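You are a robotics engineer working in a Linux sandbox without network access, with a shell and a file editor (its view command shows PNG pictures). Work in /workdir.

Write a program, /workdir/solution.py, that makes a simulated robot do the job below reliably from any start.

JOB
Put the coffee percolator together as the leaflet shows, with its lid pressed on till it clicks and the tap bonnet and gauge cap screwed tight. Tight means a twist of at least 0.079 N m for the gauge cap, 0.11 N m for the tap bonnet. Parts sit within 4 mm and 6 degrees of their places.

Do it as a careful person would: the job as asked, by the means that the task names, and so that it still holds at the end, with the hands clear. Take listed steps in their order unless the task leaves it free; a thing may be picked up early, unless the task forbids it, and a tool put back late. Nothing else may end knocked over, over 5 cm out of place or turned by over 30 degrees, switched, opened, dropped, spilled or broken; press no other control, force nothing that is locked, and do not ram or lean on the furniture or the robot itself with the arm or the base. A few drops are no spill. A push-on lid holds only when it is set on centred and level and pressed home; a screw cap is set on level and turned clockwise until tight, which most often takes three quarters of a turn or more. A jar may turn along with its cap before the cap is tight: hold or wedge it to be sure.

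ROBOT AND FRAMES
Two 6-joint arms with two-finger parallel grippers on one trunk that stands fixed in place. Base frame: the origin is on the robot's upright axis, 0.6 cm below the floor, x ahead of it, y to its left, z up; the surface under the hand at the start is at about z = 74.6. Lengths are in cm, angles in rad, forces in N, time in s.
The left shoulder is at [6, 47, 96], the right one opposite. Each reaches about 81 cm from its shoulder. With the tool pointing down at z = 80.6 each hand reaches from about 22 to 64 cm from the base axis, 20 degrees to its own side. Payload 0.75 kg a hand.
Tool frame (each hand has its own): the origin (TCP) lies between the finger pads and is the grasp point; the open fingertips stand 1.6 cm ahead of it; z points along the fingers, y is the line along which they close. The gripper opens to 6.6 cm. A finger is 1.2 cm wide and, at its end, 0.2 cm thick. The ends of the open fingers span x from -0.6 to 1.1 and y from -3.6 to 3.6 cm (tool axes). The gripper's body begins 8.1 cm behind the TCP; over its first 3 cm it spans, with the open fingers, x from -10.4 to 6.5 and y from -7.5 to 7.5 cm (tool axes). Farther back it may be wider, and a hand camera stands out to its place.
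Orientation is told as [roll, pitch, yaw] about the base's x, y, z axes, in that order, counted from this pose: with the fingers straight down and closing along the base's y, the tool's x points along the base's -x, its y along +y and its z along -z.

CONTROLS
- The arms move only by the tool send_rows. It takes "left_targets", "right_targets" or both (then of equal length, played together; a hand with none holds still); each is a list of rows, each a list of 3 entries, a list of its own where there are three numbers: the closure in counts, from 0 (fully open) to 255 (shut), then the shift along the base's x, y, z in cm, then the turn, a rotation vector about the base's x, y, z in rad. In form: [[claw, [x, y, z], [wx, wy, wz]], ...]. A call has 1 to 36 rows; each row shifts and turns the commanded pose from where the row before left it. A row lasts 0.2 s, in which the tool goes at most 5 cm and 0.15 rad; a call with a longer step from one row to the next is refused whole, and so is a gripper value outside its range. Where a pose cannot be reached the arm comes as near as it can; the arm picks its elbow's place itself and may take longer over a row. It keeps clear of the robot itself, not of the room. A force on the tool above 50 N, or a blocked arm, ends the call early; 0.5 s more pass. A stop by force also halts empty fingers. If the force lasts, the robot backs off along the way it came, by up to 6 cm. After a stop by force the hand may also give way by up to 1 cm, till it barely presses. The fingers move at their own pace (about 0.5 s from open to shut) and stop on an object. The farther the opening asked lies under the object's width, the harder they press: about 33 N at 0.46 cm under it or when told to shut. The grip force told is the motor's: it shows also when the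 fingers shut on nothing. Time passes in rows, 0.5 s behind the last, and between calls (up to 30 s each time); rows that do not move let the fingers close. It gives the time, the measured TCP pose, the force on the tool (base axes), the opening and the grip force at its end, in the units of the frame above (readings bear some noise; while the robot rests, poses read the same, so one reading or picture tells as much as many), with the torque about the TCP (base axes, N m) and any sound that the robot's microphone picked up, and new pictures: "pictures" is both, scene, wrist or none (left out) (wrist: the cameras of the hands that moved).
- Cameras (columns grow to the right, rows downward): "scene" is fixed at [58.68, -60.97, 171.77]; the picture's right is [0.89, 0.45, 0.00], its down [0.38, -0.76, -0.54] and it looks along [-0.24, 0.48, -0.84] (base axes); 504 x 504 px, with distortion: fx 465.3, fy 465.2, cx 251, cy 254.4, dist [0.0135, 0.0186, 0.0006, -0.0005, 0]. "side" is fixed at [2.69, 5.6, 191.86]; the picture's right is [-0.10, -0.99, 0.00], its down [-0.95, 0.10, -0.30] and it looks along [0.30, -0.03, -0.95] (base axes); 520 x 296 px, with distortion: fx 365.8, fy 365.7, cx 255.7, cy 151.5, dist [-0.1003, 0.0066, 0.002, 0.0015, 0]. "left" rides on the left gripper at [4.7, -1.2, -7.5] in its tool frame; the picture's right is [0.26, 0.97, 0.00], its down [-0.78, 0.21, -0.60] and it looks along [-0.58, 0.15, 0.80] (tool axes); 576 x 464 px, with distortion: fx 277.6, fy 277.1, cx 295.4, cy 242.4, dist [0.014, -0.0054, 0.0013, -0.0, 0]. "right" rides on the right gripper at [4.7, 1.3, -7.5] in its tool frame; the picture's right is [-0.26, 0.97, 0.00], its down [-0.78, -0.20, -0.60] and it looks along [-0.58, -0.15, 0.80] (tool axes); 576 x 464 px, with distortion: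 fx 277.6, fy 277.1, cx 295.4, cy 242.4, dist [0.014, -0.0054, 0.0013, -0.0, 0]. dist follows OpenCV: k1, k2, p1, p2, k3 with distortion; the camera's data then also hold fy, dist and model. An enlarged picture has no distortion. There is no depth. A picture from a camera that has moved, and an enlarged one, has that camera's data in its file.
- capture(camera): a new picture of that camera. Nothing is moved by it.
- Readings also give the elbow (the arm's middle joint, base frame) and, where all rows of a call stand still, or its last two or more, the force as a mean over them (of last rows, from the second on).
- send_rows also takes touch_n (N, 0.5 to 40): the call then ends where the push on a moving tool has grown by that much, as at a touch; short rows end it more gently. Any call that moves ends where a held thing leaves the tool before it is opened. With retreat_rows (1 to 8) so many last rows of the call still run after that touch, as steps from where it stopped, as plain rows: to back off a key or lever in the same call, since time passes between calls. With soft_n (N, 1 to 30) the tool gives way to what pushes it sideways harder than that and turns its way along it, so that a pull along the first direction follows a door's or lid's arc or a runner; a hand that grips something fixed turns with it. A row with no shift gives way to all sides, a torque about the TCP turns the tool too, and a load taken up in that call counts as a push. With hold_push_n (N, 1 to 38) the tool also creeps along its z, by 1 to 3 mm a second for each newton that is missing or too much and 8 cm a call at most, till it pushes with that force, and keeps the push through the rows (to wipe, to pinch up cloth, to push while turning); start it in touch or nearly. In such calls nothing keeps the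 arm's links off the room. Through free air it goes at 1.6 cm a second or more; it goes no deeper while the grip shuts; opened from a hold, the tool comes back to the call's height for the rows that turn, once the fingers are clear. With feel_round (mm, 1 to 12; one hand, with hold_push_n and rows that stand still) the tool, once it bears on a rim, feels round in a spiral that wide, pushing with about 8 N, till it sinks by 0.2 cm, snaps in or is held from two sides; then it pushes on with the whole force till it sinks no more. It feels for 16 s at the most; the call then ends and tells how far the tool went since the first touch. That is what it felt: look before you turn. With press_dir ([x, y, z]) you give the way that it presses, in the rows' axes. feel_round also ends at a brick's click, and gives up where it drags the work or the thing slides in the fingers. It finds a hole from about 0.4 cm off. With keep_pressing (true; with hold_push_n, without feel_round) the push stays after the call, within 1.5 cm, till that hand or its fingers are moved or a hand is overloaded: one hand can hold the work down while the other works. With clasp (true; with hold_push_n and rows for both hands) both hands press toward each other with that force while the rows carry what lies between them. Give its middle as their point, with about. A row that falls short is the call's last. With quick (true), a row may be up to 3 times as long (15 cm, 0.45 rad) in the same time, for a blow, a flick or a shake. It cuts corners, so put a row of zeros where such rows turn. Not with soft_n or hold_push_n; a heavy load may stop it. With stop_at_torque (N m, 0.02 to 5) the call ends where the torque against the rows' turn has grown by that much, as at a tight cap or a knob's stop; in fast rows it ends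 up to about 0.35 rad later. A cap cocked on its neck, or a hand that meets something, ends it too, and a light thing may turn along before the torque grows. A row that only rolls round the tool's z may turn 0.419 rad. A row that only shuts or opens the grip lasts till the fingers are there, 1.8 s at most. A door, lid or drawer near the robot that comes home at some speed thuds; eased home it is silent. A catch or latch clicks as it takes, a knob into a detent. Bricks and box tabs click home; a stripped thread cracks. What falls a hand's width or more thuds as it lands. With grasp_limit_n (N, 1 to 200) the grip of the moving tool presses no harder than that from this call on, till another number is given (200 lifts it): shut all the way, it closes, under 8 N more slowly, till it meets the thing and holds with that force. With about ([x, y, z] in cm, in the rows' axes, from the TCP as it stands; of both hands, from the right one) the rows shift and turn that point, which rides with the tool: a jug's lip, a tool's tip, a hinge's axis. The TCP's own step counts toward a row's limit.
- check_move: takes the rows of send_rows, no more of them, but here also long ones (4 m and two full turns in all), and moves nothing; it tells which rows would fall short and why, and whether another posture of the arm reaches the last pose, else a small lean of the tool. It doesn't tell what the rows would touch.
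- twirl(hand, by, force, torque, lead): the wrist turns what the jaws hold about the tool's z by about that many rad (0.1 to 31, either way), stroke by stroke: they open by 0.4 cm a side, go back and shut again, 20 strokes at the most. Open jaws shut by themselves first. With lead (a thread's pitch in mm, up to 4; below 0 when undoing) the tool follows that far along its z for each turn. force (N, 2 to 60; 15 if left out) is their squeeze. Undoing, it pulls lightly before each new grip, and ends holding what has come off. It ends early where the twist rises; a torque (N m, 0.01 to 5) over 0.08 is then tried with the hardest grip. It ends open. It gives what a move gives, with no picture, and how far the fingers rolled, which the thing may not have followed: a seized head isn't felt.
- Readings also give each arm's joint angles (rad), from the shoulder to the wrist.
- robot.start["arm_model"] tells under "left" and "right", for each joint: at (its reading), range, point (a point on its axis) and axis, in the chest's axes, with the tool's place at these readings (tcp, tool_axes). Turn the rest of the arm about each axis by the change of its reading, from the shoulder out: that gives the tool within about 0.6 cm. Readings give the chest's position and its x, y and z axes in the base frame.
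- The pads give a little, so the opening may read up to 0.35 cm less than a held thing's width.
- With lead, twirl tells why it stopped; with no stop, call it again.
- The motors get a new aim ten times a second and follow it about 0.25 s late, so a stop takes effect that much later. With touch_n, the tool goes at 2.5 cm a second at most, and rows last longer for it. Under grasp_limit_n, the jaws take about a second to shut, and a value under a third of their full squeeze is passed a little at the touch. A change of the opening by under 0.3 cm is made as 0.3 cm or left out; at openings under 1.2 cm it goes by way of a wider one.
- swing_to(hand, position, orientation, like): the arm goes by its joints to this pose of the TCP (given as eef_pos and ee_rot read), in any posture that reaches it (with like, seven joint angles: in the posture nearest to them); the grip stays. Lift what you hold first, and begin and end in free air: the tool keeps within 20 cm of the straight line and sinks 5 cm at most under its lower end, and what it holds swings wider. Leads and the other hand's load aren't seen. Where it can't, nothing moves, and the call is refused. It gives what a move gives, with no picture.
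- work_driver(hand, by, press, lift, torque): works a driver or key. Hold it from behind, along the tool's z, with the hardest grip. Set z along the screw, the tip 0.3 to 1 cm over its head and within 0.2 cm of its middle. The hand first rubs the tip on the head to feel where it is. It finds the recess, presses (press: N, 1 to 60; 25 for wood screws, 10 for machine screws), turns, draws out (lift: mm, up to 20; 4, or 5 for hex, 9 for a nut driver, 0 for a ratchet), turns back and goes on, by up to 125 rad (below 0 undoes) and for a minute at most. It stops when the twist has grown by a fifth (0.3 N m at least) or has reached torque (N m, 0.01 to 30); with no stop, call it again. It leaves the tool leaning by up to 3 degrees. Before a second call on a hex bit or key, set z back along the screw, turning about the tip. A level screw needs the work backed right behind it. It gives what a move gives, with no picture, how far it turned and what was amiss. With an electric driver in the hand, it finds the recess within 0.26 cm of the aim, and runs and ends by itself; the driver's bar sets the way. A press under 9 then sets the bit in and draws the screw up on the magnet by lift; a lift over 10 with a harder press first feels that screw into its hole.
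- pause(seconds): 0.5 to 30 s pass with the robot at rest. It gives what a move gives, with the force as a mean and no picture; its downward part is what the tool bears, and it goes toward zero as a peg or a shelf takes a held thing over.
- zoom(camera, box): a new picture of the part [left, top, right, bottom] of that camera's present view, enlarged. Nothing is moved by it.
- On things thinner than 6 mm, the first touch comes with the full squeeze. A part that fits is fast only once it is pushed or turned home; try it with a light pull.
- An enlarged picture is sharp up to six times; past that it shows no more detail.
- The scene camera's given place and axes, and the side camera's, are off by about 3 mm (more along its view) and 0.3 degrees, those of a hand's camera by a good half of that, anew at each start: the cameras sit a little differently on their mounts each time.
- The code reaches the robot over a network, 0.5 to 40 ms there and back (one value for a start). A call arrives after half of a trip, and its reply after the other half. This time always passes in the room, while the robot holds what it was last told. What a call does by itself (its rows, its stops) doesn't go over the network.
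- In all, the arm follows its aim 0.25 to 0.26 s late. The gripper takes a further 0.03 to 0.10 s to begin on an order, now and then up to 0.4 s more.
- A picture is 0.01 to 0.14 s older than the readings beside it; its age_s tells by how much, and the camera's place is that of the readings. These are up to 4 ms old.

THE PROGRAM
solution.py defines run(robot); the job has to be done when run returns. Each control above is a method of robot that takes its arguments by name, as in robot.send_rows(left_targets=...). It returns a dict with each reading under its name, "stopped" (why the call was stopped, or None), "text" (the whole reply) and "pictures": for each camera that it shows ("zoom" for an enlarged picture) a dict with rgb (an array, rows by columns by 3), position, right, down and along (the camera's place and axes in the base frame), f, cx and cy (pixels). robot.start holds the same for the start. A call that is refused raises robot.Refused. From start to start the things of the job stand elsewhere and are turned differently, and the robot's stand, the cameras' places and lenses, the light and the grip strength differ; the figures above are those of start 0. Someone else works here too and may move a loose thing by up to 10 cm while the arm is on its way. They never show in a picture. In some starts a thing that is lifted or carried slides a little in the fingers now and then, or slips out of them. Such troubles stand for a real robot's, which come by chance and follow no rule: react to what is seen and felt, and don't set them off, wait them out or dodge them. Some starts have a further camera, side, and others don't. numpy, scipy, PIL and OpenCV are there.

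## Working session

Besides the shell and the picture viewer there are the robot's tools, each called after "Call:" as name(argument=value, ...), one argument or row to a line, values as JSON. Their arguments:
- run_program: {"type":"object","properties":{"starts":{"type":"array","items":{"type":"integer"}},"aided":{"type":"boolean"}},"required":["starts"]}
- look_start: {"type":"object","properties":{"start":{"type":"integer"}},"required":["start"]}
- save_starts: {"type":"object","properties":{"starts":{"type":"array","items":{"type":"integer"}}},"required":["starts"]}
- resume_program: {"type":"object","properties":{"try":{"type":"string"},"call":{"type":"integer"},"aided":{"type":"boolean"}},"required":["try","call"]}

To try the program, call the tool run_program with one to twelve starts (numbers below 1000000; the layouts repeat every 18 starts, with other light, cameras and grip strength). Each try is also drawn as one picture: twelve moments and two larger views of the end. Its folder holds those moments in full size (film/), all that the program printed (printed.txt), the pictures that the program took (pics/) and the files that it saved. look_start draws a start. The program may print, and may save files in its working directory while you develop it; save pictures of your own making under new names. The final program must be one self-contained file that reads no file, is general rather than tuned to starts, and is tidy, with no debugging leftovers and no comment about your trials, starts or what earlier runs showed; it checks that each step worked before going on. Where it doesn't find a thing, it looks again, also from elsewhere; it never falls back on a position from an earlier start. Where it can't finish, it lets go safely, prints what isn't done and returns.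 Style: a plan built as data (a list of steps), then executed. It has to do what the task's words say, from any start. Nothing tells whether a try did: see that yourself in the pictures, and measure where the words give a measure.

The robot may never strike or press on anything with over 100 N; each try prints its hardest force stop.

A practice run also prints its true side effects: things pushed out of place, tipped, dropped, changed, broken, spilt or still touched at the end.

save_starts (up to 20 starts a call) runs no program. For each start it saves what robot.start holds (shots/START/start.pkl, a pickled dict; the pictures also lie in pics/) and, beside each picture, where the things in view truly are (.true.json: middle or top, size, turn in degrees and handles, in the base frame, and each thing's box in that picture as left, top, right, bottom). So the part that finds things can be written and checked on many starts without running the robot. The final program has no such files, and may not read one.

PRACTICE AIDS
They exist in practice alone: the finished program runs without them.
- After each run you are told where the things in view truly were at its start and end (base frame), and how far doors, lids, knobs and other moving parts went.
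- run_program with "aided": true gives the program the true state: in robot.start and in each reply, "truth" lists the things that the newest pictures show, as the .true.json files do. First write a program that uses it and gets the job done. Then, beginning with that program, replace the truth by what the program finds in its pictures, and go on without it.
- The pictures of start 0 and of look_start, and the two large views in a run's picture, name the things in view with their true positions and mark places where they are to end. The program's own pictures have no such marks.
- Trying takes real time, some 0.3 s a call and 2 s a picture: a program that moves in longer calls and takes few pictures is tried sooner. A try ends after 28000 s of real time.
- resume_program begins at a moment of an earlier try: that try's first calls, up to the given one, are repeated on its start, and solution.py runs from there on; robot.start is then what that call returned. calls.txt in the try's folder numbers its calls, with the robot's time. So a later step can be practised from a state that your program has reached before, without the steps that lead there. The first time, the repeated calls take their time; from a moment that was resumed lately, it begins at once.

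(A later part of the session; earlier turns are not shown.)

```bash
cd /workdir && cat parts/c_view.py parts/d_shapes.py
```

```text
# --------------------------------------------------------------------------- the hand and its camera

FINGER_SECTIONS = [(1.6, -0.12, 0.8), (-3.9, -2.15, 2.0), (-4.9, -2.4, 3.15), (-5.9, -2.4, 3.15), (-7.4, -1.7, 2.3)]
FAINT_EDGE = 2.5


def finger_pieces(opening):
    """The corners of both fingers' convex pieces in the tool frame."""
    rings = []
    for z, x0, x1 in FINGER_SECTIONS:
        inner, outer = opening / 2 + 0.1 * (1.6 - z), opening / 2 + min(0.2 + 0.45 * (1.6 - z), 2.7)
        rings.append(np.array([[x0, inner, z], [x1, inner, z], [x1, outer, z], [x0, outer, z]]))
    return [np.r_[a, b] * [1, side, 1] for side in (1, -1) for a, b in zip(rings, rings[1:])]


class View:
    """A picture from a hand's camera, free of distortion, with the motor angles it was taken at."""

    def __init__(self, arm, picture):
        self.arm, self.opening = arm, arm.opening
        self.focal = np.array([picture["f"], picture.get("fy", picture["f"])])
        self.centre = np.array([picture["cx"], picture["cy"]]) - 0.5
        self.rgb = np.asarray(picture["rgb"], np.uint8)
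        if "dist" in picture:
            lens = np.array([[self.focal[0], 0, self.centre[0]], [0, self.focal[1], self.centre[1]], [0, 0, 1]])
            maps = cv2.initUndistortRectifyMap(lens, np.array(picture["dist"], float), None, lens,
                                               self.rgb.shape[1::-1], cv2.CV_32FC1)
            self.rgb = cv2.remap(self.rgb, *maps, cv2.INTER_CUBIC, borderMode=cv2.BORDER_REPLICATE)
        self.size = np.array(self.rgb.shape[1::-1])
        self.told_pose = camera_pose(picture)
        self.told_mount = inverse(arm.told_pose(arm.motors)) @ self.told_pose
        self.levels = {}
        self.place()

    def place(self):
        """Works out by the arm's calibration where the camera was and what the fingers hide."""
        self.motors = self.arm.told_angles(self.told_pose @ inverse(self.arm.told_mount))
        self.tool = self.arm.forward(self.motors + self.arm.offsets)
        self.pose = self.tool @ self.arm.mount
        self.eye = self.pose[:3, 3]
        self.free = np.ones(self.rgb.shape[:2], np.uint8)
        for piece in finger_pieces(self.opening):
            hull = cv2.convexHull(np.clip(self.project(carry(self.tool, piece))[0], -2e4, 2e4).round().astype(np.int32))
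            cv2.fillConvexPoly(self.free, hull, 0)
            cv2.polylines(self.free, [hull], True, 0, 2 + int(0.02 * self.focal[0]))

    def project(self, points):
        """Pixels and depths of points of the base frame."""
        local = (points - self.eye) @ self.pose[:3, :3]
        depth = np.maximum(local[..., 2], 0.05)
        return local[..., :2] / depth[..., None] * self.focal + self.centre, depth

    def rays(self, pixels):
        flat = (np.asarray(pixels, float) - self.centre) / self.focal
        return np.concatenate([flat, np.ones(flat.shape[:-1] + (1,))], -1)

    def shows(self, pixels):
        index = np.round(pixels).astype(int)
        inside = ((index > 1) & (index < self.size - 2)).all(-1)
        index = np.clip(index, 0, self.size - 1)
        return inside & (self.free[index[..., 1], index[..., 0]] > 0)

    def slopes(self, level):
        """The picture's gradient in its strongest colour, at a size halved so many times."""
        if level not in self.levels:
            picture = self.rgb.astype(np.float32)
            for _ in range(level):
                picture = cv2.pyrDown(picture)
            picture, gain = cv2.GaussianBlur(picture, (0, 0), 0.7), 0.25 / np.sqrt(cv2.blur(picture, (15, 15)) + 10)
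            both = np.stack([gain * cv2.Scharr(picture, -1, *order) for order in ((1, 0), (0, 1))], -1)
            strongest = np.sum(both * both, -1).argmax(-1)
            self.levels[level] = np.take_along_axis(both, strongest[..., None, None], 2)[:, :, 0]
        return self.levels[level]

    def edges_at(self, pixels, normals, level):
        """At rows of pixels: the gradient along the normals, and how far (0 to 1) it looks like such an edge."""
        slope = cv2.remap(self.slopes(level), (pixels / 2 ** level).astype(np.float32), None, cv2.INTER_LINEAR)
        along = (slope[..., 0] * normals[..., 0] + slope[..., 1] * normals[..., 1]) ** 2
        across = slope[..., 0] ** 2 + slope[..., 1] ** 2 - along
        return np.sqrt(along), along / (along + 8 * across + FAINT_EDGE ** 2)


# --------------------------------------------------------------------------- self-calibration

CALIBRATION_SPREAD = np.repeat([0.03, 0.06, 0.15, 0.003, 0.3, 0.006], 3)


def features(view):
    grey = cv2.cvtColor(view.rgb, cv2.COLOR_RGB2GRAY)
    sift = cv2.SIFT_create(1200, contrastThreshold=0.012, enable_precise_upscale=True)
    keys, described = sift.detectAndCompute(grey, cv2.erode(view.free, np.ones((15, 15))))
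    if len(keys) < 2:
        return np.zeros((0, 3)), np.zeros((0, 128), np.float32)
    return view.rays([key.pt for key in keys]), np.sqrt(described / described.sum(1, keepdims=True))


def common_points(views):
    """For each point that two views seem to share: their numbers, the ray in each, and how doubtful it is."""
    found = [features(view) for view in views]
    matches = []
    for i, (rays_i, described_i) in enumerate(found):
        for j, (rays_j, described_j) in enumerate(found[:i]):
            if min(len(rays_i), len(rays_j)) < 12:
                continue
            alike = described_i @ described_j.T
            best = alike.argmax(1)
            mutual = np.nonzero(alike.argmax(0)[best] == np.arange(len(best)))[0]
            gaps = np.sqrt(np.maximum(2 - 2 * np.partition(alike[mutual], -2, axis=1)[:, -2:], 1e-9))
            matches.append((np.full(len(mutual), i), np.full(len(mutual), j), rays_i[mutual], rays_j[best[mutual]],
                            gaps[:, 1] / gaps[:, 0]))
    if not matches:
        raise Trouble("the hand cameras show nothing to go by")
    return [np.concatenate(column) for column in zip(*matches)]


def calibrate(arms, views):
    """Finds the joint offsets, camera mounts and feet of the arms with which the rays of all views meet.

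    Returns, for the arm that is less sure, the number of rays that do.
    """
    own = [[k for k, view in enumerate(views) if view.arm is arm] for arm in arms]
    for arm, numbers in zip(arms, own):
        told = np.array([views[k].told_mount for k in numbers])
        arm.told_mount = frame(told[:, :3, 3].mean(0), Rotation.from_matrix(told[:, :3, :3]).mean().as_matrix())
    for view in views:
        view.place()
    motors = np.array([view.motors for view in views])
    i, j, rays_i, rays_j, doubt = common_points(views)

    def misses(unknowns, chosen):
        poses = np.zeros((len(views), 4, 4))
        for arm, numbers, values in zip(arms, own, unknowns.reshape(len(arms), -1) * CALIBRATION_SPREAD):
            arm.offsets = values[:6]
            arm.mount = frame(arm.told_mount[:3, 3] + values[6:9], rot(values[9:12]) @ arm.told_mount[:3, :3])
            arm.foot = frame(arm.shoulder + values[12:15], rot(values[15:])) @ frame(-arm.shoulder)
            poses[numbers] = arm.forward(motors[numbers] + arm.offsets) @ arm.mount
        axes_i, axes_j = poses[i[chosen], :3, :3], poses[j[chosen], :3, :3]
        a, b = np.einsum("nab,nb->na", axes_i, rays_i[chosen]), np.einsum("nab,nb->na", axes_j, rays_j[chosen])
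        baseline = poses[j[chosen], :3, 3] - poses[i[chosen], :3, 3]
        plane_a, plane_b = np.cross(baseline, a), np.cross(baseline, b)
        slopes = np.c_[np.einsum("nab,na->nb", axes_j[..., :2], plane_a), np.einsum("nab,na->nb", axes_i[..., :2], plane_b)]
        return views[0].focal[0] * np.sum(plane_a * b, axis=1) / (norm(slopes) + 1e-9)

    unknowns = np.zeros(len(arms) * len(CALIBRATION_SPREAD))
    nudges = 1e-4 * np.eye(len(unknowns))
    chosen, likely = np.nonzero(doubt < 0.7)[0], np.nonzero(doubt < 0.85)[0]
    for tolerance in np.maximum(20 * 0.75 ** np.arange(26), 0.4):
        if tolerance < 1.5:
            chosen = likely[np.abs(misses(unknowns, likely)) < 5]
        miss = misses(unknowns, chosen)
        slope = np.array([misses(unknowns + nudge, chosen) - miss for nudge in nudges]) / 1e-4
        weight = tolerance ** 2 / (tolerance ** 2 + miss ** 2 / 2) ** 2
        unknowns -= np.linalg.solve(slope * weight @ slope.T + np.eye(len(unknowns)), slope @ (weight * miss) + unknowns)
    met = chosen[np.abs(misses(unknowns, chosen)) < 1]
    for view in views:
        view.place()
    return min(int(np.sum(np.isin(i[met], numbers) & np.isin(j[met], numbers))) for numbers in own)


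# --------------------------------------------------------------------------- shapes

FAR = 6.0


def line_marks(start, end, count):
    """Points along a line, each with the line's direction."""
    shares = (np.arange(count)[:, None] + 0.5) / count
    return np.stack([start + shares * (end - start), np.tile(unit(end - start), (count, 1))], 1)


def mark_count(length):
    return max(2, int(min(length / 0.12, 40 + length)))


@dataclass(frozen=True)
class Round:
    """A solid of revolution with an upright axis at x: a rod, a tube with a bore, or a cone.

    Its edges that show in pictures are among: top, bottom, sides, inner top, j for inner bottom.
    """
    radius: float
    low: float
    high: float
    bore: float = 0.0
    taper: float = 0.0
    x: float = 0.0
    edges: str = "tbsi"

    def distance(self, points):
        r, z = np.hypot(points[..., 0] - self.x, points[..., 1]), points[..., 2]
        slope = self.taper / (self.high - self.low)
        mantle = (r - self.radius + slope * (z - self.low)) / math.hypot(1, slope)
        radial = r - self.radius + min(self.taper, 0)
        if self.bore:
            radial = np.maximum(radial, self.bore - r)
        axial = np.maximum(self.low - z, z - self.high)
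        return np.maximum(mantle, np.where((radial > 0) & (axial > 0), np.hypot(radial, axial), np.maximum(radial, axial)))

    def points(self, gap=1.0):
        circle = heading(np.linspace(0, math.tau, max(8, int(math.tau * self.radius / gap)), endpoint=False))
        return np.concatenate([circle * (self.radius - share * self.taper) + [self.x, 0, self.low + share * (self.high - self.low)]
                               for share in np.linspace(0, 1, 2 + int((self.high - self.low) / gap))])

    def outline(self, eye):
        """Points on the edges as seen from the eye, each with the edge's direction."""
        marks = [np.zeros((0, 2, 3))]
        foot, top = np.array([[self.x, 0, self.low], [self.x, 0, self.high]])
        for name, centre, radius in (("t", top, self.radius - self.taper), ("b", foot, self.radius),
                                     ("i", top, self.bore), ("j", foot, self.bore)):
            if name in self.edges and radius:
                out = heading(np.linspace(0, math.tau, mark_count(math.tau * radius), endpoint=False))
                marks.append(np.stack([centre + radius * out, out[:, [1, 0, 2]] * [-1, 1, 0]], 1))
        radius_at_eye = self.radius - self.taper * (eye[2] - self.low) / (self.high - self.low)
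        away = norm((eye - foot)[:2])
        if "s" in self.edges and abs(radius_at_eye) < away:
            for out in heading(bearing(eye - foot) + np.array([1, -1]) * math.acos(radius_at_eye / away)):
                marks.append(line_marks(foot + self.radius * out, top + (self.radius - self.taper) * out,
                                        mark_count(self.high - self.low)))
        return np.concatenate(marks)

    def hides(self, eye, points, shrink):
        """Whether the solid stands between the eye and each point."""
        eye, rays = eye - [self.x, 0, 0], points - eye
        ends = (np.array([[self.low + shrink], [self.high - shrink]]) - eye[2]) / (rays[:, 2] + 1e-9)
        first, last = np.maximum(ends.min(0), 0), np.minimum(ends.max(0), 1)
        slope = self.taper / (self.high - self.low)
        radius, growth = self.radius - shrink * math.hypot(1, slope) - slope * (eye[2] - self.low), -slope * rays[:, 2]
        deepest = (radius * growth - rays[:, :2] @ eye[:2]) / (np.sum(rays[:, :2] ** 2, 1) - growth ** 2 + 1e-9)
        shares = np.array([first, last, np.clip(deepest, first, last)])
        r = np.hypot(eye[0] + shares * rays[:, 0], eye[1] + shares * rays[:, 1])
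        return (first < last) & (r < radius + growth * shares).any(0) & (r >= (self.bore and self.bore + shrink)).any(0)


@dataclass(frozen=True)
class Block:
    """A box given by its middle and its size, pitched about y, with the directions of its edges that show."""
    middle: tuple
    size: tuple
    pitch: float = 0.0
    edges: str = "xyz"

    def distance(self, points):
        beyond = np.abs((points - self.middle) @ about(Y, self.pitch)) - np.array(self.size) / 2
        return norm(np.maximum(beyond, 0)) + np.minimum(beyond.max(-1), 0)

    def points(self, gap=1.0):
        grid = np.stack(np.meshgrid(*[np.linspace(-0.5, 0.5, 2 + int(s / gap)) for s in self.size]), -1).reshape(-1, 3)
        on_edge = (np.abs(grid) == 0.5).sum(1) >= 2
        return grid[on_edge] * self.size @ about(Y, self.pitch).T + self.middle

    def outline(self, eye):
        half = about(Y, self.pitch).T * np.array(self.size)[:, None] / 2
        marks = [np.zeros((0, 2, 3))]
        for k in map("xyz".index, self.edges):
            for a, b in ((1, 1), (1, -1), (-1, 1), (-1, -1)):
                middle = self.middle + a * half[k - 1] + b * half[k - 2]
                marks.append(line_marks(middle - half[k], middle + half[k], mark_count(self.size[k])))
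        return np.concatenate(marks)

    def hides(self, eye, points, shrink):
        axes, half = about(Y, self.pitch), np.array(self.size) / 2 - shrink
        ends = (np.array([[-half], [half]]) - (eye - self.middle) @ axes) / ((points - eye) @ axes + 1e-9)
        return np.maximum(ends.min(0).max(-1), 0) < np.minimum(ends.max(0).min(-1), 1)


@dataclass(frozen=True)
class Rest:
    """A way to rest on the table: the tilt of the axis, and the heights of the origin and of the clearest outline."""
    outline: float
    tilt: float = 0.0
    height: float = 0.0


@dataclass(frozen=True)
class Grip:
    """Where the pads take hold, how wide the thing is there, and the hand's possible turns about z."""
    place: tuple
    width: float
    turns: tuple = tuple(range(0, 360, 15))
    gape: float = 2.2


@dataclass(eq=False)
class Shape:
    """What a thing is like, in its own frame: the origin under its middle, z along its axis.

    It looks the same after a turn by its period, or after any turn if that is zero.
    """
    name: str
    solids: list
    rests: list = field(default_factory=list)
    grips: list = field(default_factory=list)
    period: int = 0
    reversible: bool = False
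    colour: str = ""

    def __post_init__(self):
        self.points = np.concatenate([solid.points() for solid in self.solids])
        self.low, self.high = self.points.min(0), self.points.max(0)
        self.radius, self.height = norm(self.points[:, :2]).max(), self.high[2]

    def distance(self, points):
        return np.min([solid.distance(points) for solid in self.solids], axis=0)


@dataclass(eq=False)
class Thing:
    shape: Shape
    pose: np.ndarray

    @property
    def place(self):
        return self.pose[:3, 3]

    @property
    def axis(self):
        return self.pose[:3, 2]

    @property
    def middle(self):
        return self.place + self.axis * self.shape.height / 2

    def distance(self, points):
        local = (points - self.place) @ self.pose[:3, :3]
        near = ((local > self.shape.low - FAR) & (local < self.shape.high + FAR)).all(-1)
        distance = np.full(points.shape[:-1], FAR)
        if near.any():
            distance[near] = np.minimum(self.shape.distance(local[near]), FAR)
        return distance

    def hides(self, eye, points, shrink=0.02):
        local = carry(inverse(self.pose), np.vstack([eye, points]))
        return np.any([solid.hides(local[0], local[1:], shrink) for solid in self.shape.solids], axis=0)

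    def outline(self, eye):
        local = (eye - self.place) @ self.pose[:3, :3]
        marks = np.concatenate([solid.outline(local) for solid in self.shape.solids]) @ self.pose[:3, :3].T
        return marks[:, 0] + self.place, marks[:, 1]


def distance_to(things, points):
    distance = np.full(points.shape[:-1], FAR)
    for thing in things:
        distance = np.minimum(distance, thing.distance(points))
    return distance
```

```bash
cd /workdir && cat parts/d_things.py parts/e_fitting.py
```

```text
# --------------------------------------------------------------------------- the things of the job

GAUGE_X, TAP_X = 12.02, 17.51
POT = Shape("percolator pot", [
    Round(8.0, 6.2, 20, bore=7.7, edges="tsij"), Round(8.0, 5.0, 6.2, edges=""), Round(8.26, 0, 5.0),
    Round(2.8, 6.9, 7.0, bore=2.43, edges="i"), Round(2.8, 6.2, 6.25, bore=2.05, edges="i"),
    Block((0, 9.35, 16.7), (4.8, 2.7, 1.7)), Block((0, -9.35, 16.7), (4.8, 2.7, 1.7)),
    Block((12.3, 0, 7.05), (8.6, 1.45, 1.05), edges="x"),
    Round(1.49, 6.4, 8.1, bore=1.03, x=TAP_X, edges="tbs"), Round(1.3, 8.1, 8.9, bore=1.03, x=TAP_X, edges="tsi"),
    Round(1.1, 5.8, 6.6, x=TAP_X, edges=""), Round(0.6, 4.2, 5.8, x=TAP_X, edges="bs"),
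    Round(1.04, 6.2, 9.0, bore=0.88, x=GAUGE_X), Round(0.9, 6.2, 7.0, x=GAUGE_X, edges=""),
    Block((9.5, 0, 16.2), (3.0, 1.18, 0.5), edges="x"),
    Round(1.24, 15.8, 16.6, bore=0.64, x=GAUGE_X, edges="tbs"), Round(0.9, 16.6, 17.4, bore=0.64, x=GAUGE_X)],
    [Rest(20.0)],
    [Grip((TAP_X, 0, 7.2), 3.0, (0, 180)), Grip((0, 9.7, 16.7), 4.8, (90, 270)), Grip((0, -9.7, 16.7), 4.8, (90, 270))],
    period=360)
STEM = Shape("pump stem", [
    Round(2.0, 0, 0.7), Round(2.0, 0.7, 1.7, taper=1.5, edges="s"), Round(1.05, 4.2, 4.5, edges="t"),
    Round(0.49, 1.7, 13.2, edges="s"), Round(0.49, 13.2, 13.5, taper=0.15, edges="t")],
    [Rest(0.7), Rest(1.2, 96.9, 2.07)], [Grip((0, 0, 11.9), 1.0)])
SPRING = Shape("stem spring", [Round(0.82, 0, 2.2, bore=0.67)],
               [Rest(2.2), Rest(0.9, 90, 0.83)], [Grip((0, 0, 1.3), 1.65)], reversible=True)
BASKET = Shape("coffee basket", [
    Round(5.2, 0, 4.5, bore=5.03, edges="tsi"), Round(5.1, 0, 0.2, bore=0.56, edges=""), Round(0.8, 0, 4.5, bore=0.56, edges="tsi")],
    [Rest(4.5)], [Grip((0, 0, 3.3), 1.6, gape=1.8)])
SPREADER = Shape("water spreader", [Round(5.4, 0, 0.3, bore=0.56, edges="t"), Round(1.1, 0.3, 1.4, bore=0.56)],
                 [Rest(0.3)], [Grip((0, 0, 0.95), 2.2)])
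LID = Shape("percolator lid", [
    Round(7.6, 0, 0.6, edges=""), Round(8.28, 0.6, 1.05, edges="t"), Round(8.28, 1.05, 2.25, taper=7.1, edges=""),
    Round(1.14, 2.25, 3.3, edges="bs"), Round(1.74, 3.3, 4.4, edges="bs"), Round(1.74, 4.4, 4.6, taper=0.1, edges="t")],
    [Rest(1.05)], [Grip((0, 0, 3.8), 3.5)])
SEAL = Shape("tap seal", [
    Round(0.8, 0, 0.4, taper=-0.2, edges="bs"), Round(1.0, 0.4, 1.8, edges="bs"), Round(1.0, 1.8, 2.2, taper=0.2, edges="ts")],
    [Rest(2.2), Rest(1.0, 90, 1.0)], [Grip((0, 0, 1.6), 2.0)], reversible=True, colour="orange")
BONNET = Shape("tap bonnet", [
    Round(1.83, 0, 2.1, bore=1.38, edges="tbs"), Round(1.8, 1.4, 2.1, edges=""), Block((0, 0, 3.6), (1.44, 0.74, 3.0))],
    [Rest(1.8, 90, 1.8), Rest(1.5, 108, 2.35), Rest(2.1)], [Grip((0, 0, 3.9), 0.8, (0, 180), 1.6), Grip((0, 0, 1.2), 3.7)],
    period=180, colour="black")
TUBE = Shape("gauge tube", [Round(0.59, 0, 10.4, bore=0.39)] +
             [Round(0.6, band - 0.06, band + 0.06, edges="tb") for band in (3.8, 5.2, 6.6, 8.0)],
             [Rest(0.6, 90, 0.6)], [Grip((0, 0, 9.4), 1.2)])
CAP = Shape("gauge cap", [Round(1.37, 0, 2.1, bore=0.98, edges="tbs"), Round(1.35, 1.4, 2.1, edges="")],
            [Rest(2.1), Rest(1.4, 90, 1.36)], [Grip((0, 0, 1.2), 2.75)], colour="black")
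HOLDER = Shape("tube holder", [Block((0, 0, 1.5), (5, 5, 3))], [Rest(3.0)], period=90)

# The table with its two leaflets, and the room to keep out of around them; the origin is mid front edge.
TABLE_DEPTH, TABLE_WIDTH = 46.0, 119.8
BENCH = Shape("table", [
    Block((37, 0, -0.02), (74, TABLE_WIDTH, 0.04), edges="xy"), Block((36.6, -37, 0.15), (19.2, 42.1, 0.3), edges="xy"),
    Block((35.3, 37, 13.5), (0.2, 42.1, 30.1), 30 * DEG, edges="yz"),
    Block((38.7, -37, 13.5), (0.2, 42.1, 30.1), -30 * DEG, edges="yz")])
SURROUNDINGS = Shape("surroundings", BENCH.solids[1:] + [
    Block((42, 37, 8), (10, 42, 16)), Block((37, -37, 11), (17, 28, 22)), Block((61, 0, 5), (28, 120, 10)),
    Block((48, -10.5, 6), (6, 6, 12)), Block((45, 93, 0), (90, 60, 40))])
STAND = Shape("robot's stand", [Block((0, 0, 78), (38, 124, 12))])


@dataclass(frozen=True)
class Seat:
    """Where a part belongs on the pot.

    The heights are those of the part's foot: above everything, where it first engages, where it is let go, and at home.
    Play is how far off centre it may come in; twist is what tightens a screwed part, in N m.
    """
    part: Shape
    x: float
    over: float
    mouth: float
    release: float
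    home: float
    play: float
    twist: float = 0.0


# --------------------------------------------------------------------------- fitting shapes to pictures

@dataclass
class Leeway:
    """How far a thing may be from where it is supposed: shifts along given axes and turns about them."""
    shifts: tuple
    turns: tuple = (0, 0, 0)
    origin: np.ndarray = None

    def moves(self, thing):
        """The pivot, and one row of shift and turn for each freedom."""
        origin = frame(thing.place) if self.origin is None else self.origin
        sizes = np.r_[self.shifts, self.turns]
        return origin[:3, 3], (np.kron(np.eye(2), origin[:3, :3].T) * sizes[:, None])[sizes > 0]


def moved(thing, pivot, move):
    return Thing(thing.shape, frame(pivot + move[:3], rot(move[3:])) @ frame(-pivot) @ thing.pose)


class Sighting:
    """The edges of a thing that one view should show, and how their pixels go along with its moves."""

    def __init__(self, thing, view, others, pivot, moves):
        points, directions = thing.outline(view.eye)
        pixels, depth = view.project(points)
        along = (view.project(points + 0.01 * directions)[0] - pixels) * (100 * depth / view.focal[0])[:, None]
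        seen = view.shows(pixels) & (depth > 1)
        for hiding in [thing, *others]:
            if seen.any():
                seen[seen] = ~hiding.hides(view.eye, points[seen], 0.02 if hiding is thing else -0.03)
        self.view, self.seen, self.pixels = view, seen, pixels[seen]
        self.normals = unit(along[seen, ::-1] * [1, -1]).astype(np.float32)
        self.weights = np.minimum(norm(along[seen]), 1)
        self.scale = view.focal[0] / depth[seen].mean() if seen.any() else 1.0
        shifts = moves[:, None, :3] + np.cross(moves[:, None, 3:], points[seen] - pivot)
        self.flow = (view.project(points[seen] + 1e-3 * shifts)[0] - self.pixels) * 1e3

    def level(self, width):
        """The size of picture in which an edge is about so many pixels wide."""
        return int(np.clip(math.log2(max(width, 1)), 0, 5))

    def support(self, guesses, width):
        pixels = self.pixels + np.tensordot(guesses, self.flow, 1)
        return self.view.edges_at(pixels, self.normals, self.level(width))[1] @ self.weights

    def nearest_edges(self, width):
        """For each pixel, how far along its normal an edge is and how clear."""
        level = self.level(width / 2.5)
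        steps = np.arange(-12, 13) * max(width / 5, 0.5)
        pixels = self.pixels[:, None] + steps[:, None] * self.normals[:, None]
        strength, clear = self.view.edges_at(pixels, self.normals[:, None], level)
        strength = ndimage.gaussian_filter1d(strength, 0.8, axis=1)
        left, here, right = strength[:, :-2], strength[:, 1:-1], strength[:, 2:]
        clear = clear[:, 1:-1] * ((here > left) & (here >= right))
        best = np.arange(len(here)), np.argmax(clear * np.sqrt(here) * np.exp(-0.5 * (steps[1:-1] / width) ** 2), 1)
        fine = 0.5 * (right - left)[best] / np.maximum((2 * here - left - right)[best], 1e-6)
        return steps[1:-1][best[1]] + np.clip(fine, -1, 1) * (steps[1] - steps[0]), clear[best]


@dataclass
class Fit:
    """A thing as the views show it, with the share and the number of its edge points that they bear out."""
    thing: Thing
    share: float = 0.0
    count: float = 0.0


def sightings(thing, views, others, pivot, moves):
    found = (Sighting(thing, view, others, pivot, moves) for view in views)
    return [sighting for sighting in found if len(sighting.pixels) >= 6]


def rough_guesses(found, freedoms):
    """Searches the leeway from coarse to fine; returns the few guesses that lay most edges right."""
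    random = np.random.default_rng(0)
    across = np.concatenate([np.sum(s.flow * s.normals, -1) / s.scale for s in found], 1)
    effects, directions = np.linalg.eigh(across @ across.T / across.shape[1])
    effects = np.sqrt(np.maximum(effects, 1e-12))
    finest = max(0.015, 0.5 / max(s.scale for s in found))
    grain = finest
    while np.prod(np.maximum(4 * effects / grain, 1)) > 1200:
        grain *= 1.2
    guesses = random.uniform(-2, 2, (1500, freedoms))
    guesses[:300] /= 2
    while True:
        support = sum(s.support(guesses, grain * s.scale) for s in found) * np.exp(-0.012 * np.sum(guesses ** 2, 1))
        kept = []
        for _ in range(8):
            kept.append(guesses[support.argmax()])
            support[norm((guesses - kept[-1]) @ directions * effects) < 1.5 * grain] *= 0.01
        if grain < finest:
            return kept[:3]
        spread = random.normal(size=(50, 1, freedoms)) * np.minimum(0.6 * grain / effects, 0.5) @ directions.T
        guesses = np.concatenate([kept, *(kept + spread)])
        grain *= 0.6


def refine(thing, views, others, pivot, moves, guess):
    """Draws the thing's outline onto the nearest edges, by least squares."""
    for reach in (0.08, 0.05, 0.03, 0.025):
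        found = sightings(moved(thing, pivot, guess @ moves), views, others, pivot + guess @ moves[:, :3], moves)
        if not found:
            return Fit(thing)
        widths = [max(reach * s.scale, 0.6 + 12 * reach) for s in found]
        edges = [s.nearest_edges(width) for s, width in zip(found, widths)]
        off = np.concatenate([edge[0] / width for edge, width in zip(edges, widths)])
        slope = np.concatenate([np.sum(s.flow * s.normals, -1) / width for s, width in zip(found, widths)], 1)
        counts = np.concatenate([s.weights for s in found])
        clear = counts * np.concatenate([edge[1] for edge in edges])
        step = np.zeros(len(moves))
        for _ in range(5):
            weight = clear / (1 + (off - step @ slope) ** 2) ** 2
            step = np.linalg.solve(slope * weight @ slope.T + np.eye(len(moves)), slope @ (weight * off) - guess)
        guess = guess + step
    return Fit(moved(thing, pivot, guess @ moves), weight.sum() / max(counts.sum(), 25 * len(views)), weight.sum())


def fit(thing, views, leeway, others=()):
    """The pose within the leeway in which the thing's outline best matches the edges in the views."""
    pivot, moves = leeway.moves(thing)
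    found = sightings(thing, views, others, pivot, moves)
    if not found:
        return Fit(thing)
    return max((refine(thing, views, others, pivot, moves, guess) for guess in rough_guesses(found, len(moves))),
               key=lambda result: result.share)
```

```bash
cd /workdir && cat parts/e_search.py parts/f_planning.py
```

```text
# --------------------------------------------------------------------------- finding things on the table

CELL = 0.2
SURE = 0.2


def find_bench(views, arms):
    """The table stands before the robot, some way below its shoulders."""
    below = arms[0].shoulder[2] - 22
    rough = [fit(Thing(BENCH, frame((x, y, below))), views[::2], Leeway((3, 3, 0.8), (0, 0, 0.08)))
             for x in (24, 32) for y in (-8, 0, 8)]
    return fit(max(rough, key=lambda result: result.share).thing, views, Leeway((0.5, 0.5, 0.4), (0, 0, 0.01)))


def best_views(thing, views, others, count):
    """The views that show the thing largest."""
    def size(view):
        pixels, depth = view.project(points)
        shown = view.shows(pixels)
        for other in others:
            shown &= ~other.hides(view.eye, points)
        return np.mean(shown * view.focal[0] / depth)

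    points = carry(thing.pose, thing.shape.points[::1 + len(thing.shape.points) // 40])
    return sorted(views, key=size, reverse=True)[:count]


def resting_leeway(thing, shift):
    """The freedom of a thing that stands or lies on the table."""
    spin = min(0.15, 2 * shift / thing.shape.radius) if thing.shape.period else 0
    if thing.axis[2] > 0.9:
        return Leeway((shift, shift, 0.15), (0, 0, spin))
    return Leeway((shift, shift, 0.15), (spin, 0.03, 0.1), frame(thing.middle, about(Z, bearing(thing.axis))))


def has_its_colour(thing, views):
    """Whether the thing looks orange or black if it should, and not orange otherwise."""
    body = 0.85 * (carry(thing.pose, thing.shape.points) - thing.middle) + thing.middle
    ring = thing.place + (thing.shape.radius + 3) * heading(np.arange(0, math.tau, 0.5))
    inside, outside = [], []
    for view in views:
        for colours, points in ((inside, body), (outside, ring)):
            pixels = view.project(points)[0]
            column, row = pixels[view.shows(pixels)].round().astype(int).T
            colours.extend(view.rgb[row, column])
    if not inside or not outside:
        return False
    red, green, blue = np.median(inside, axis=0)
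    if thing.shape.colour == "black":
        return np.percentile(np.max(inside, axis=1), 15) < 0.4 * np.percentile(outside, 70)
    return (red > 1.25 * green and red > 1.6 * blue + 15) == (thing.shape.colour == "orange")


class TableMap:
    """The table seen from above: the edges on which the views agree, at any height over it."""

    def __init__(self, bench, views):
        self.bench, self.views, self.layers = bench, views, {}
        x, y = np.meshgrid(np.arange(-6, TABLE_DEPTH + 4, CELL), np.arange(-TABLE_WIDTH / 2 - 4, TABLE_WIDTH / 2 + 4, CELL))
        self.points = carry(bench.pose, np.stack([x, y, 0 * x], -1))
        covered = Thing(SURROUNDINGS, bench.pose).hides(1e4 * Z, self.points.reshape(-1, 3)).reshape(x.shape)
        self.on_table = (x > 0) & (np.abs(y) < TABLE_WIDTH / 2) & ~covered

    def edges(self, height):
        """Complex numbers with the clearness of each cell's edge and twice the angle of its normal."""
        if height not in self.layers:
            total, count = 0, 1.0
            for view in self.views:
                pixels, depth = view.project(self.points + height * Z)
                plan = cv2.remap(view.rgb, pixels.astype(np.float32), None, cv2.INTER_LINEAR)
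                plan = 16 * np.sqrt(plan.astype(np.float32) + 10)
                slope = (cv2.Scharr(plan, -1, 1, 0) + 1j * cv2.Scharr(plan, -1, 0, 1)) / 32
                weight = view.shows(pixels) * np.minimum(25 / depth, 1.5) ** 2
                total = total + weight * np.sum(slope ** 2, -1) / (np.sum(np.abs(slope) ** 2, -1) + 150)
                count = count + weight
            self.layers[height] = ndimage.gaussian_filter(total / count, 0.6)
        return self.layers[height]

    def match(self, thing, height):
        """How well the thing's outline from above matches with its middle on each cell."""
        eye = thing.middle + [0.1, 0, 1e4]
        points, directions = thing.outline(eye)
        used = ~thing.hides(eye, points) & ((np.abs(points[:, 2] - height) < 0.05) | (thing.axis[2] < 0.9))
        used &= np.abs(directions[:, 2]) < 0.5
        column, row = np.round((points[used] - thing.middle)[:, :2] / CELL).astype(int).T
        half = max(np.abs(column).max(), np.abs(row).max())
        stamp = np.zeros((2 * half + 1, 2 * half + 1), complex)
        np.add.at(stamp, (row + half, column + half), -np.exp(2j * bearing(directions[used])) / used.sum())
        edges = self.edges(height)
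        return cv2.filter2D(edges.real, -1, stamp.real) + cv2.filter2D(edges.imag, -1, stamp.imag)

    def likely_things(self, shape, rest, free, count):
        yaws = np.arange(0, 360 if rest.tilt else 90 if shape is HOLDER else 1, 10) * DEG
        things = [Thing(shape, frame(rest.height * Z, axes)) for axes in about(Z, yaws) @ about(Y, rest.tilt * DEG)]
        matches = np.array([self.match(thing, rest.outline) * free for thing in things])
        for _ in range(count):
            k, row, column = np.unravel_index(matches.argmax(), matches.shape)
            spot = frame(self.points[row, column], self.bench.pose[:3, :3])
            yield Thing(shape, spot @ shifted(things[k].pose, things[k].middle * [-1, -1, 0]))
            matches[np.cos(yaws - yaws[k]) > 0.8, max(row - 8, 0):row + 9, max(column - 8, 0):column + 9] = 0

    def find(self, shape, others):
        """The best match for the shape anywhere on the table where no other thing is."""
        taken = [thing.distance(self.points + height * Z) < 0.5 for thing in others for height in (0.1, 1.0)]
        free = self.on_table & ~ndimage.binary_fill_holes(np.any(taken, axis=0))
        results = []
        for rest in shape.rests:
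            for thing in self.likely_things(shape, rest, free, 1 if shape is POT else 4):
                views = best_views(thing, self.views, others, 8)
                result = fit(best_spin(thing, views, others), views, resting_leeway(thing, 0.25), others)
                if not has_its_colour(result.thing, views):
                    result.share /= 3
                if rest is not shape.rests[0]:
                    result.share *= 0.75
                results.append(result)
        self.results = results
        return max(results, key=lambda result: result.share)


def best_spin(thing, views, others):
    """The thing turned about its own axis as the views suggest."""
    if not thing.shape.period:
        return thing

    def support(turned):
        found = sightings(turned, views, others, turned.place, np.zeros((1, 6)))
        return sum(s.support(np.zeros((1, 1)), 0.3 * step * thing.shape.radius * s.scale)[0] - 0.15 * s.weights.sum()
                   for s in found)

    step = min(0.25, 0.8 / thing.shape.radius)
    spins = frame(axes=about(Z, np.arange(0, thing.shape.period * DEG, step)))
    return max((Thing(thing.shape, pose) for pose in thing.pose @ spins), key=support)


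# --------------------------------------------------------------------------- keeping clear

HAND_BLOCKS = [Block((0, 0, -9.0), (4.0, 15.0, 3.1)), Block((-0.9, 0, -12), (4.8, 4.0, 6.0)),
               Block((-8.4, 0, -11.7), (4.4, 5.2, 3.0), -25 * DEG)]


def hand_points(arm, opening):
    """Points on the outline of a hand in its tool frame."""
    camera = Block((5.2, math.copysign(1.35, arm.mount[1, 3]), -8.2), (1.8, 2.0, 1.8), -37 * DEG)
    edges = [np.linspace(piece[:4], piece[4:], 1 + int(piece[0, 2] - piece[4, 2]), endpoint=False).reshape(-1, 3)
             for piece in finger_pieces(opening)]
    return np.concatenate(edges + [block.points() for block in HAND_BLOCKS + [camera]])


def clearance(arm, q, points, things):
    """The least distance of an arm, with the given points riding on its tool, from the things."""
    tool = arm.forward(q)
    outline = carry(tool, points)
    wrist = tool[..., :3, 3] - arm.hand * tool[..., :3, 2]
    links = np.concatenate([np.linspace(wrist + 4 * tool[..., :3, 2], wrist, 2, axis=-2),
                            np.linspace(wrist, arm.elbow(q), 10, axis=-2)], -2)
    hand = distance_to(things, outline).min(-1)
    return np.minimum(hand, 2 * (distance_to(things, links).min(-1) - 3.5))


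def find_way(arm, goal, points, things, table):
    """Joint angles by way of which an arm gets to its goal with room to spare, or None."""
    start = arm.joints

    def room(q):
        return np.minimum(clearance(arm, q, points, things), carry(arm.forward(q), points)[..., 2].min(-1) - table)

    ends = arm.forward(np.array([start, goal]))
    room_at_ends = room(np.array([start, goal]))
    nodes = [start[None], goal[None]]
    for q in np.linspace(start, goal, 5):
        pose, out = arm.forward(q), heading(q[0])
        nodes += [arm.solve(frame(pose[:3, 3] + up * Z - back * out, about(np.cross(out, Z), tip) @ pose[:3, :3]))[None]
                  for up, back, tip in [(3, 0, 0), (7, 0, 0), (7, 5, 0), (12, 1, 0), (17, 4, 0), (17, 4, 0.3), (24, 0, 0),
                                        (14, 12, 0), (24, 10, 0), (32, 12, 0), (2, 10, 0)]]
        nodes.append(arm.solve(shifted(pose, -6 * pose[:3, 2]))[None])
        nodes.append(np.array([[q[0], -0.35, 1.6, 0, 1.6, q[5]]]))
    nodes = np.concatenate(nodes)
    usable = (arm.margin(nodes) > 0) & (room(nodes) > min(room_at_ends.min(), 1.0))
    usable[:2] = True
    nodes = nodes[usable]
    places = arm.forward(nodes)[:, :3, 3]
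    lengths = norm(places[:, None] - places) + 4 * norm(nodes[:, None] - nodes) + 3

    def passable(a, b, spare):
        q = np.linspace(nodes[a], nodes[b], 3 + int(lengths[a, b] / 1.2))
        away = norm(arm.forward(q)[:, None, :3, 3] - ends[:, :3, 3])
        needed = np.minimum(spare, (room_at_ends - 0.15 + 0.12 * away).min(1))
        return all(np.all(room(q[first::4]) >= needed[first::4]) for first in (2, 0, 1, 3))

    for spare in (2.5, 1.2):
        costs, checked = lengths.copy(), set()
        while True:
            totals, before = csgraph.dijkstra(costs, indices=0, return_predecessors=True)
            if not np.isfinite(totals[1]):
                break
            way = [1]
            while way[0]:
                way.insert(0, before[way[0]])
            for a, b in zip(way, way[1:]):
                if (a, b) not in checked and not passable(a, b, spare):
                    costs[a, b] = costs[b, a] = np.inf
                    break
                checked.add((a, b))
            else:
                return nodes[way[1:]]
    return None


# --------------------------------------------------------------------------- choosing grasps and places

PAD = np.array([0.33, 0, 1.25])
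PITCHES = np.arange(-60, 61, 7.5) * DEG
TURNS = frame(axes=about(Z, np.arange(0, 360, 15) * DEG))
APPROACH = 6.0


def grasps(grip, pitches, pad=PAD):
    """Poses of the tool in a thing's frame, by pitch about the line of closing and by turn about the thing's axis."""
    axes = about(Z, np.array(grip.turns) * DEG) @ about(Y, pitches)[:, None] @ FINGERS_DOWN
    return frame(grip.place, axes) @ frame(-pad)


def backed(pose, by):
    return pose @ frame(-by * Z)


def strain(arm, poses, points, things, table):
    """How awkward each pose of the tool is for the arm; infinite where it can't be reached or something is in the way."""
    q = arm.solve(poses)
    margin = arm.margin(q)
    usable = (margin > 0.03) & (carry(poses, points)[..., 2].min(-1) > table + 0.12)
    room = clearance(arm, q[usable], points, things)
    cost = np.full(usable.shape, np.inf)
    cost[usable] = np.where(room > 0.1, 0.5 / np.clip(room, 0.1, 3) + 0.08 / margin[usable] + 0.4 * np.abs(q[usable, 3]), np.inf)
    return cost


def picking_strain(arm, thing, grip, grasp, others, table):
    poses, points = thing.pose @ grasp, hand_points(arm, min(grip.width + grip.gape, OPEN))
    cost = np.max([strain(arm, pose, points, others, table)
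                   for pose in (poses, backed(poses, APPROACH / 2), backed(poses, APPROACH), shifted(poses, 4 * Z))], axis=0)
    return np.where(thing.shape.distance(carry(grasp, points)).min(-1) > 0.05, cost, np.inf)


def placing_strain(arm, grip, poses, heights, others, table):
    points = hand_points(arm, grip.width + 1.0)
    return np.max([strain(arm, shifted(poses, height * Z), points, others, table) for height in heights], axis=0)


@dataclass
class Carry:
    """A way to take a thing somewhere: the tool's pose in the thing's frame is its grasp."""
    cost: float
    arm: Arm = None
    thing: Thing = None
    grip: Grip = None
    grasp: np.ndarray = None


def plan_carry(arm, thing, goal, drop, others, table, on_axis=False):
    """The best grasp with which the arm both lifts the thing and lowers it onto the goal from so high above."""
    best = Carry(np.inf)
    ends = [thing]
    if thing.shape.reversible and thing.axis[2] < 0.9:
        ends.append(Thing(thing.shape, thing.pose @ frame(thing.shape.height * Z, about(X, math.pi))))
    for grip in thing.shape.grips[:1 if on_axis else None]:
        pitches = np.zeros(1) if on_axis else PITCHES
        options = grasps(grip, pitches, PAD * [0, 0, 1] if on_axis else PAD)
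        placing = placing_strain(arm, grip, goal @ TURNS @ options[:, :1], (0, drop / 2, drop), others, table).min(1)
        for end in ends if np.isfinite(placing).any() else ():
            cost = picking_strain(arm, end, grip, options, others, table) + (placing + 3 * pitches ** 2)[:, None]
            cost += 10 * np.abs((end.pose @ options)[..., 2, 1])
            if cost.min() < best.cost:
                best = Carry(cost.min(), arm, end, grip, options.reshape(-1, 4, 4)[cost.argmin()])
    return best


def free_spots(shape, bench, things):
    """Places on the table with room for a thing of the shape, and how much room there is."""
    x, y = np.meshgrid(np.arange(shape.radius + 2.5, TABLE_DEPTH, 2.0), np.arange(-50, 51, 2.0))
    spots = carry(bench.pose, np.stack([x, y, 0 * x], -1).reshape(-1, 3))
    ring = shape.radius * heading(np.arange(0, math.tau, 0.4))
    points = np.concatenate([share * ring + height * Z for share in (0.3, 1) for height in (0.3, 7, 15)])
    room = distance_to(things, spots[:, None] + points).min(1)
    return spots[room > 1.5], room[room > 1.5]


POT_WALL = np.concatenate([8.3 * heading(np.arange(0, math.tau, 0.15)) + height * Z for height in (0.3, 5, 19)])
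POT_FITTINGS = POT.points[norm(POT.points[:, :2]) > 9][::5]


def pot_route(pot, bench, fixed, loose, shortfall):
    """Poses through which the pot slides to where the shortfall is least; it crosses loose things only if it must."""
    steps = np.meshgrid(np.arange(-17, 4) * 1.5, np.arange(-15, 16) * 1.5, np.arange(-22, 23) * 10 * DEG, indexing="ij")
    states = np.stack(steps, -1)

    def poses_at(values):
        return frame(pot.place + values * [1, 1, 0], about(Z, values[..., 2]) @ pot.pose[:3, :3])

    def room(things):
        fittings = np.array([distance_to(things, carry(slab, POT_FITTINGS)).min(-1) for slab in poses])
        return np.minimum(distance_to(things, carry(poses[:, :, :1], POT_WALL)).min(-1), 0.7 * fittings).ravel()

    poses, start = poses_at(states), norm(states).argmin()
    from_edge = carry(inverse(bench.pose), poses[..., :3, 3].reshape(-1, 3))[:, 0] - 8.3
    firm, soft = np.minimum(room(fixed), from_edge), room(loose)
    toll = 1 + np.maximum(2.5 - np.minimum(firm, soft), 0) ** 2 + 15 * (soft < 0.9)
    toll[firm < min(0.9, firm[start] - 0.1)] = 1e6
    pairs = cKDTree(states.reshape(-1, 3) / [1.5, 1.5, 10 * DEG]).query_pairs(1.8, output_type="ndarray").T
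    lengths = norm(np.subtract(*states.reshape(-1, 3)[pairs]) * [1, 1, 8]) * toll[pairs].mean(0)
    totals, before = csgraph.dijkstra(coo_matrix((lengths, pairs), (toll.size,) * 2), False, start, True)
    way = [np.argmin(totals + 3 * toll + 20 * shortfall(poses).ravel())]
    while way[0] != start:
        way.insert(0, before[way[0]])
    route = states.reshape(-1, 3)[way]
    route[1:-1] = (route[:-2] + 2 * route[1:-1] + route[2:]) / 4
    return poses_at(route)


def plan_drag(arms, route, others, table):
    """The grasp that takes the pot farthest along its route, and the number of poses it gets through."""
    best, reached = Carry(np.inf), 0
    pot = Thing(POT, route[0])
    for arm in arms:
        for grip in POT.grips:
            options = grasps(grip, PITCHES).reshape(-1, 4, 4)
            cost = picking_strain(arm, pot, grip, options, others, table) + grip.place[2] / 3 + 3 * options[:, 2, 2]
            for grasp, first in zip(options[np.isfinite(cost)], cost[np.isfinite(cost)]):
                along = placing_strain(arm, grip, route @ grasp, (0, 3), others, table)
                count = int(np.cumprod(along < 2.5).sum())
                total = first + along[:count].max(initial=0) + (len(route) - count) + 4 * (count < len(route))
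                if count > 1 and total < best.cost:
                    best, reached = Carry(total, arm, pot, grip, grasp), count
    return best, reached
```

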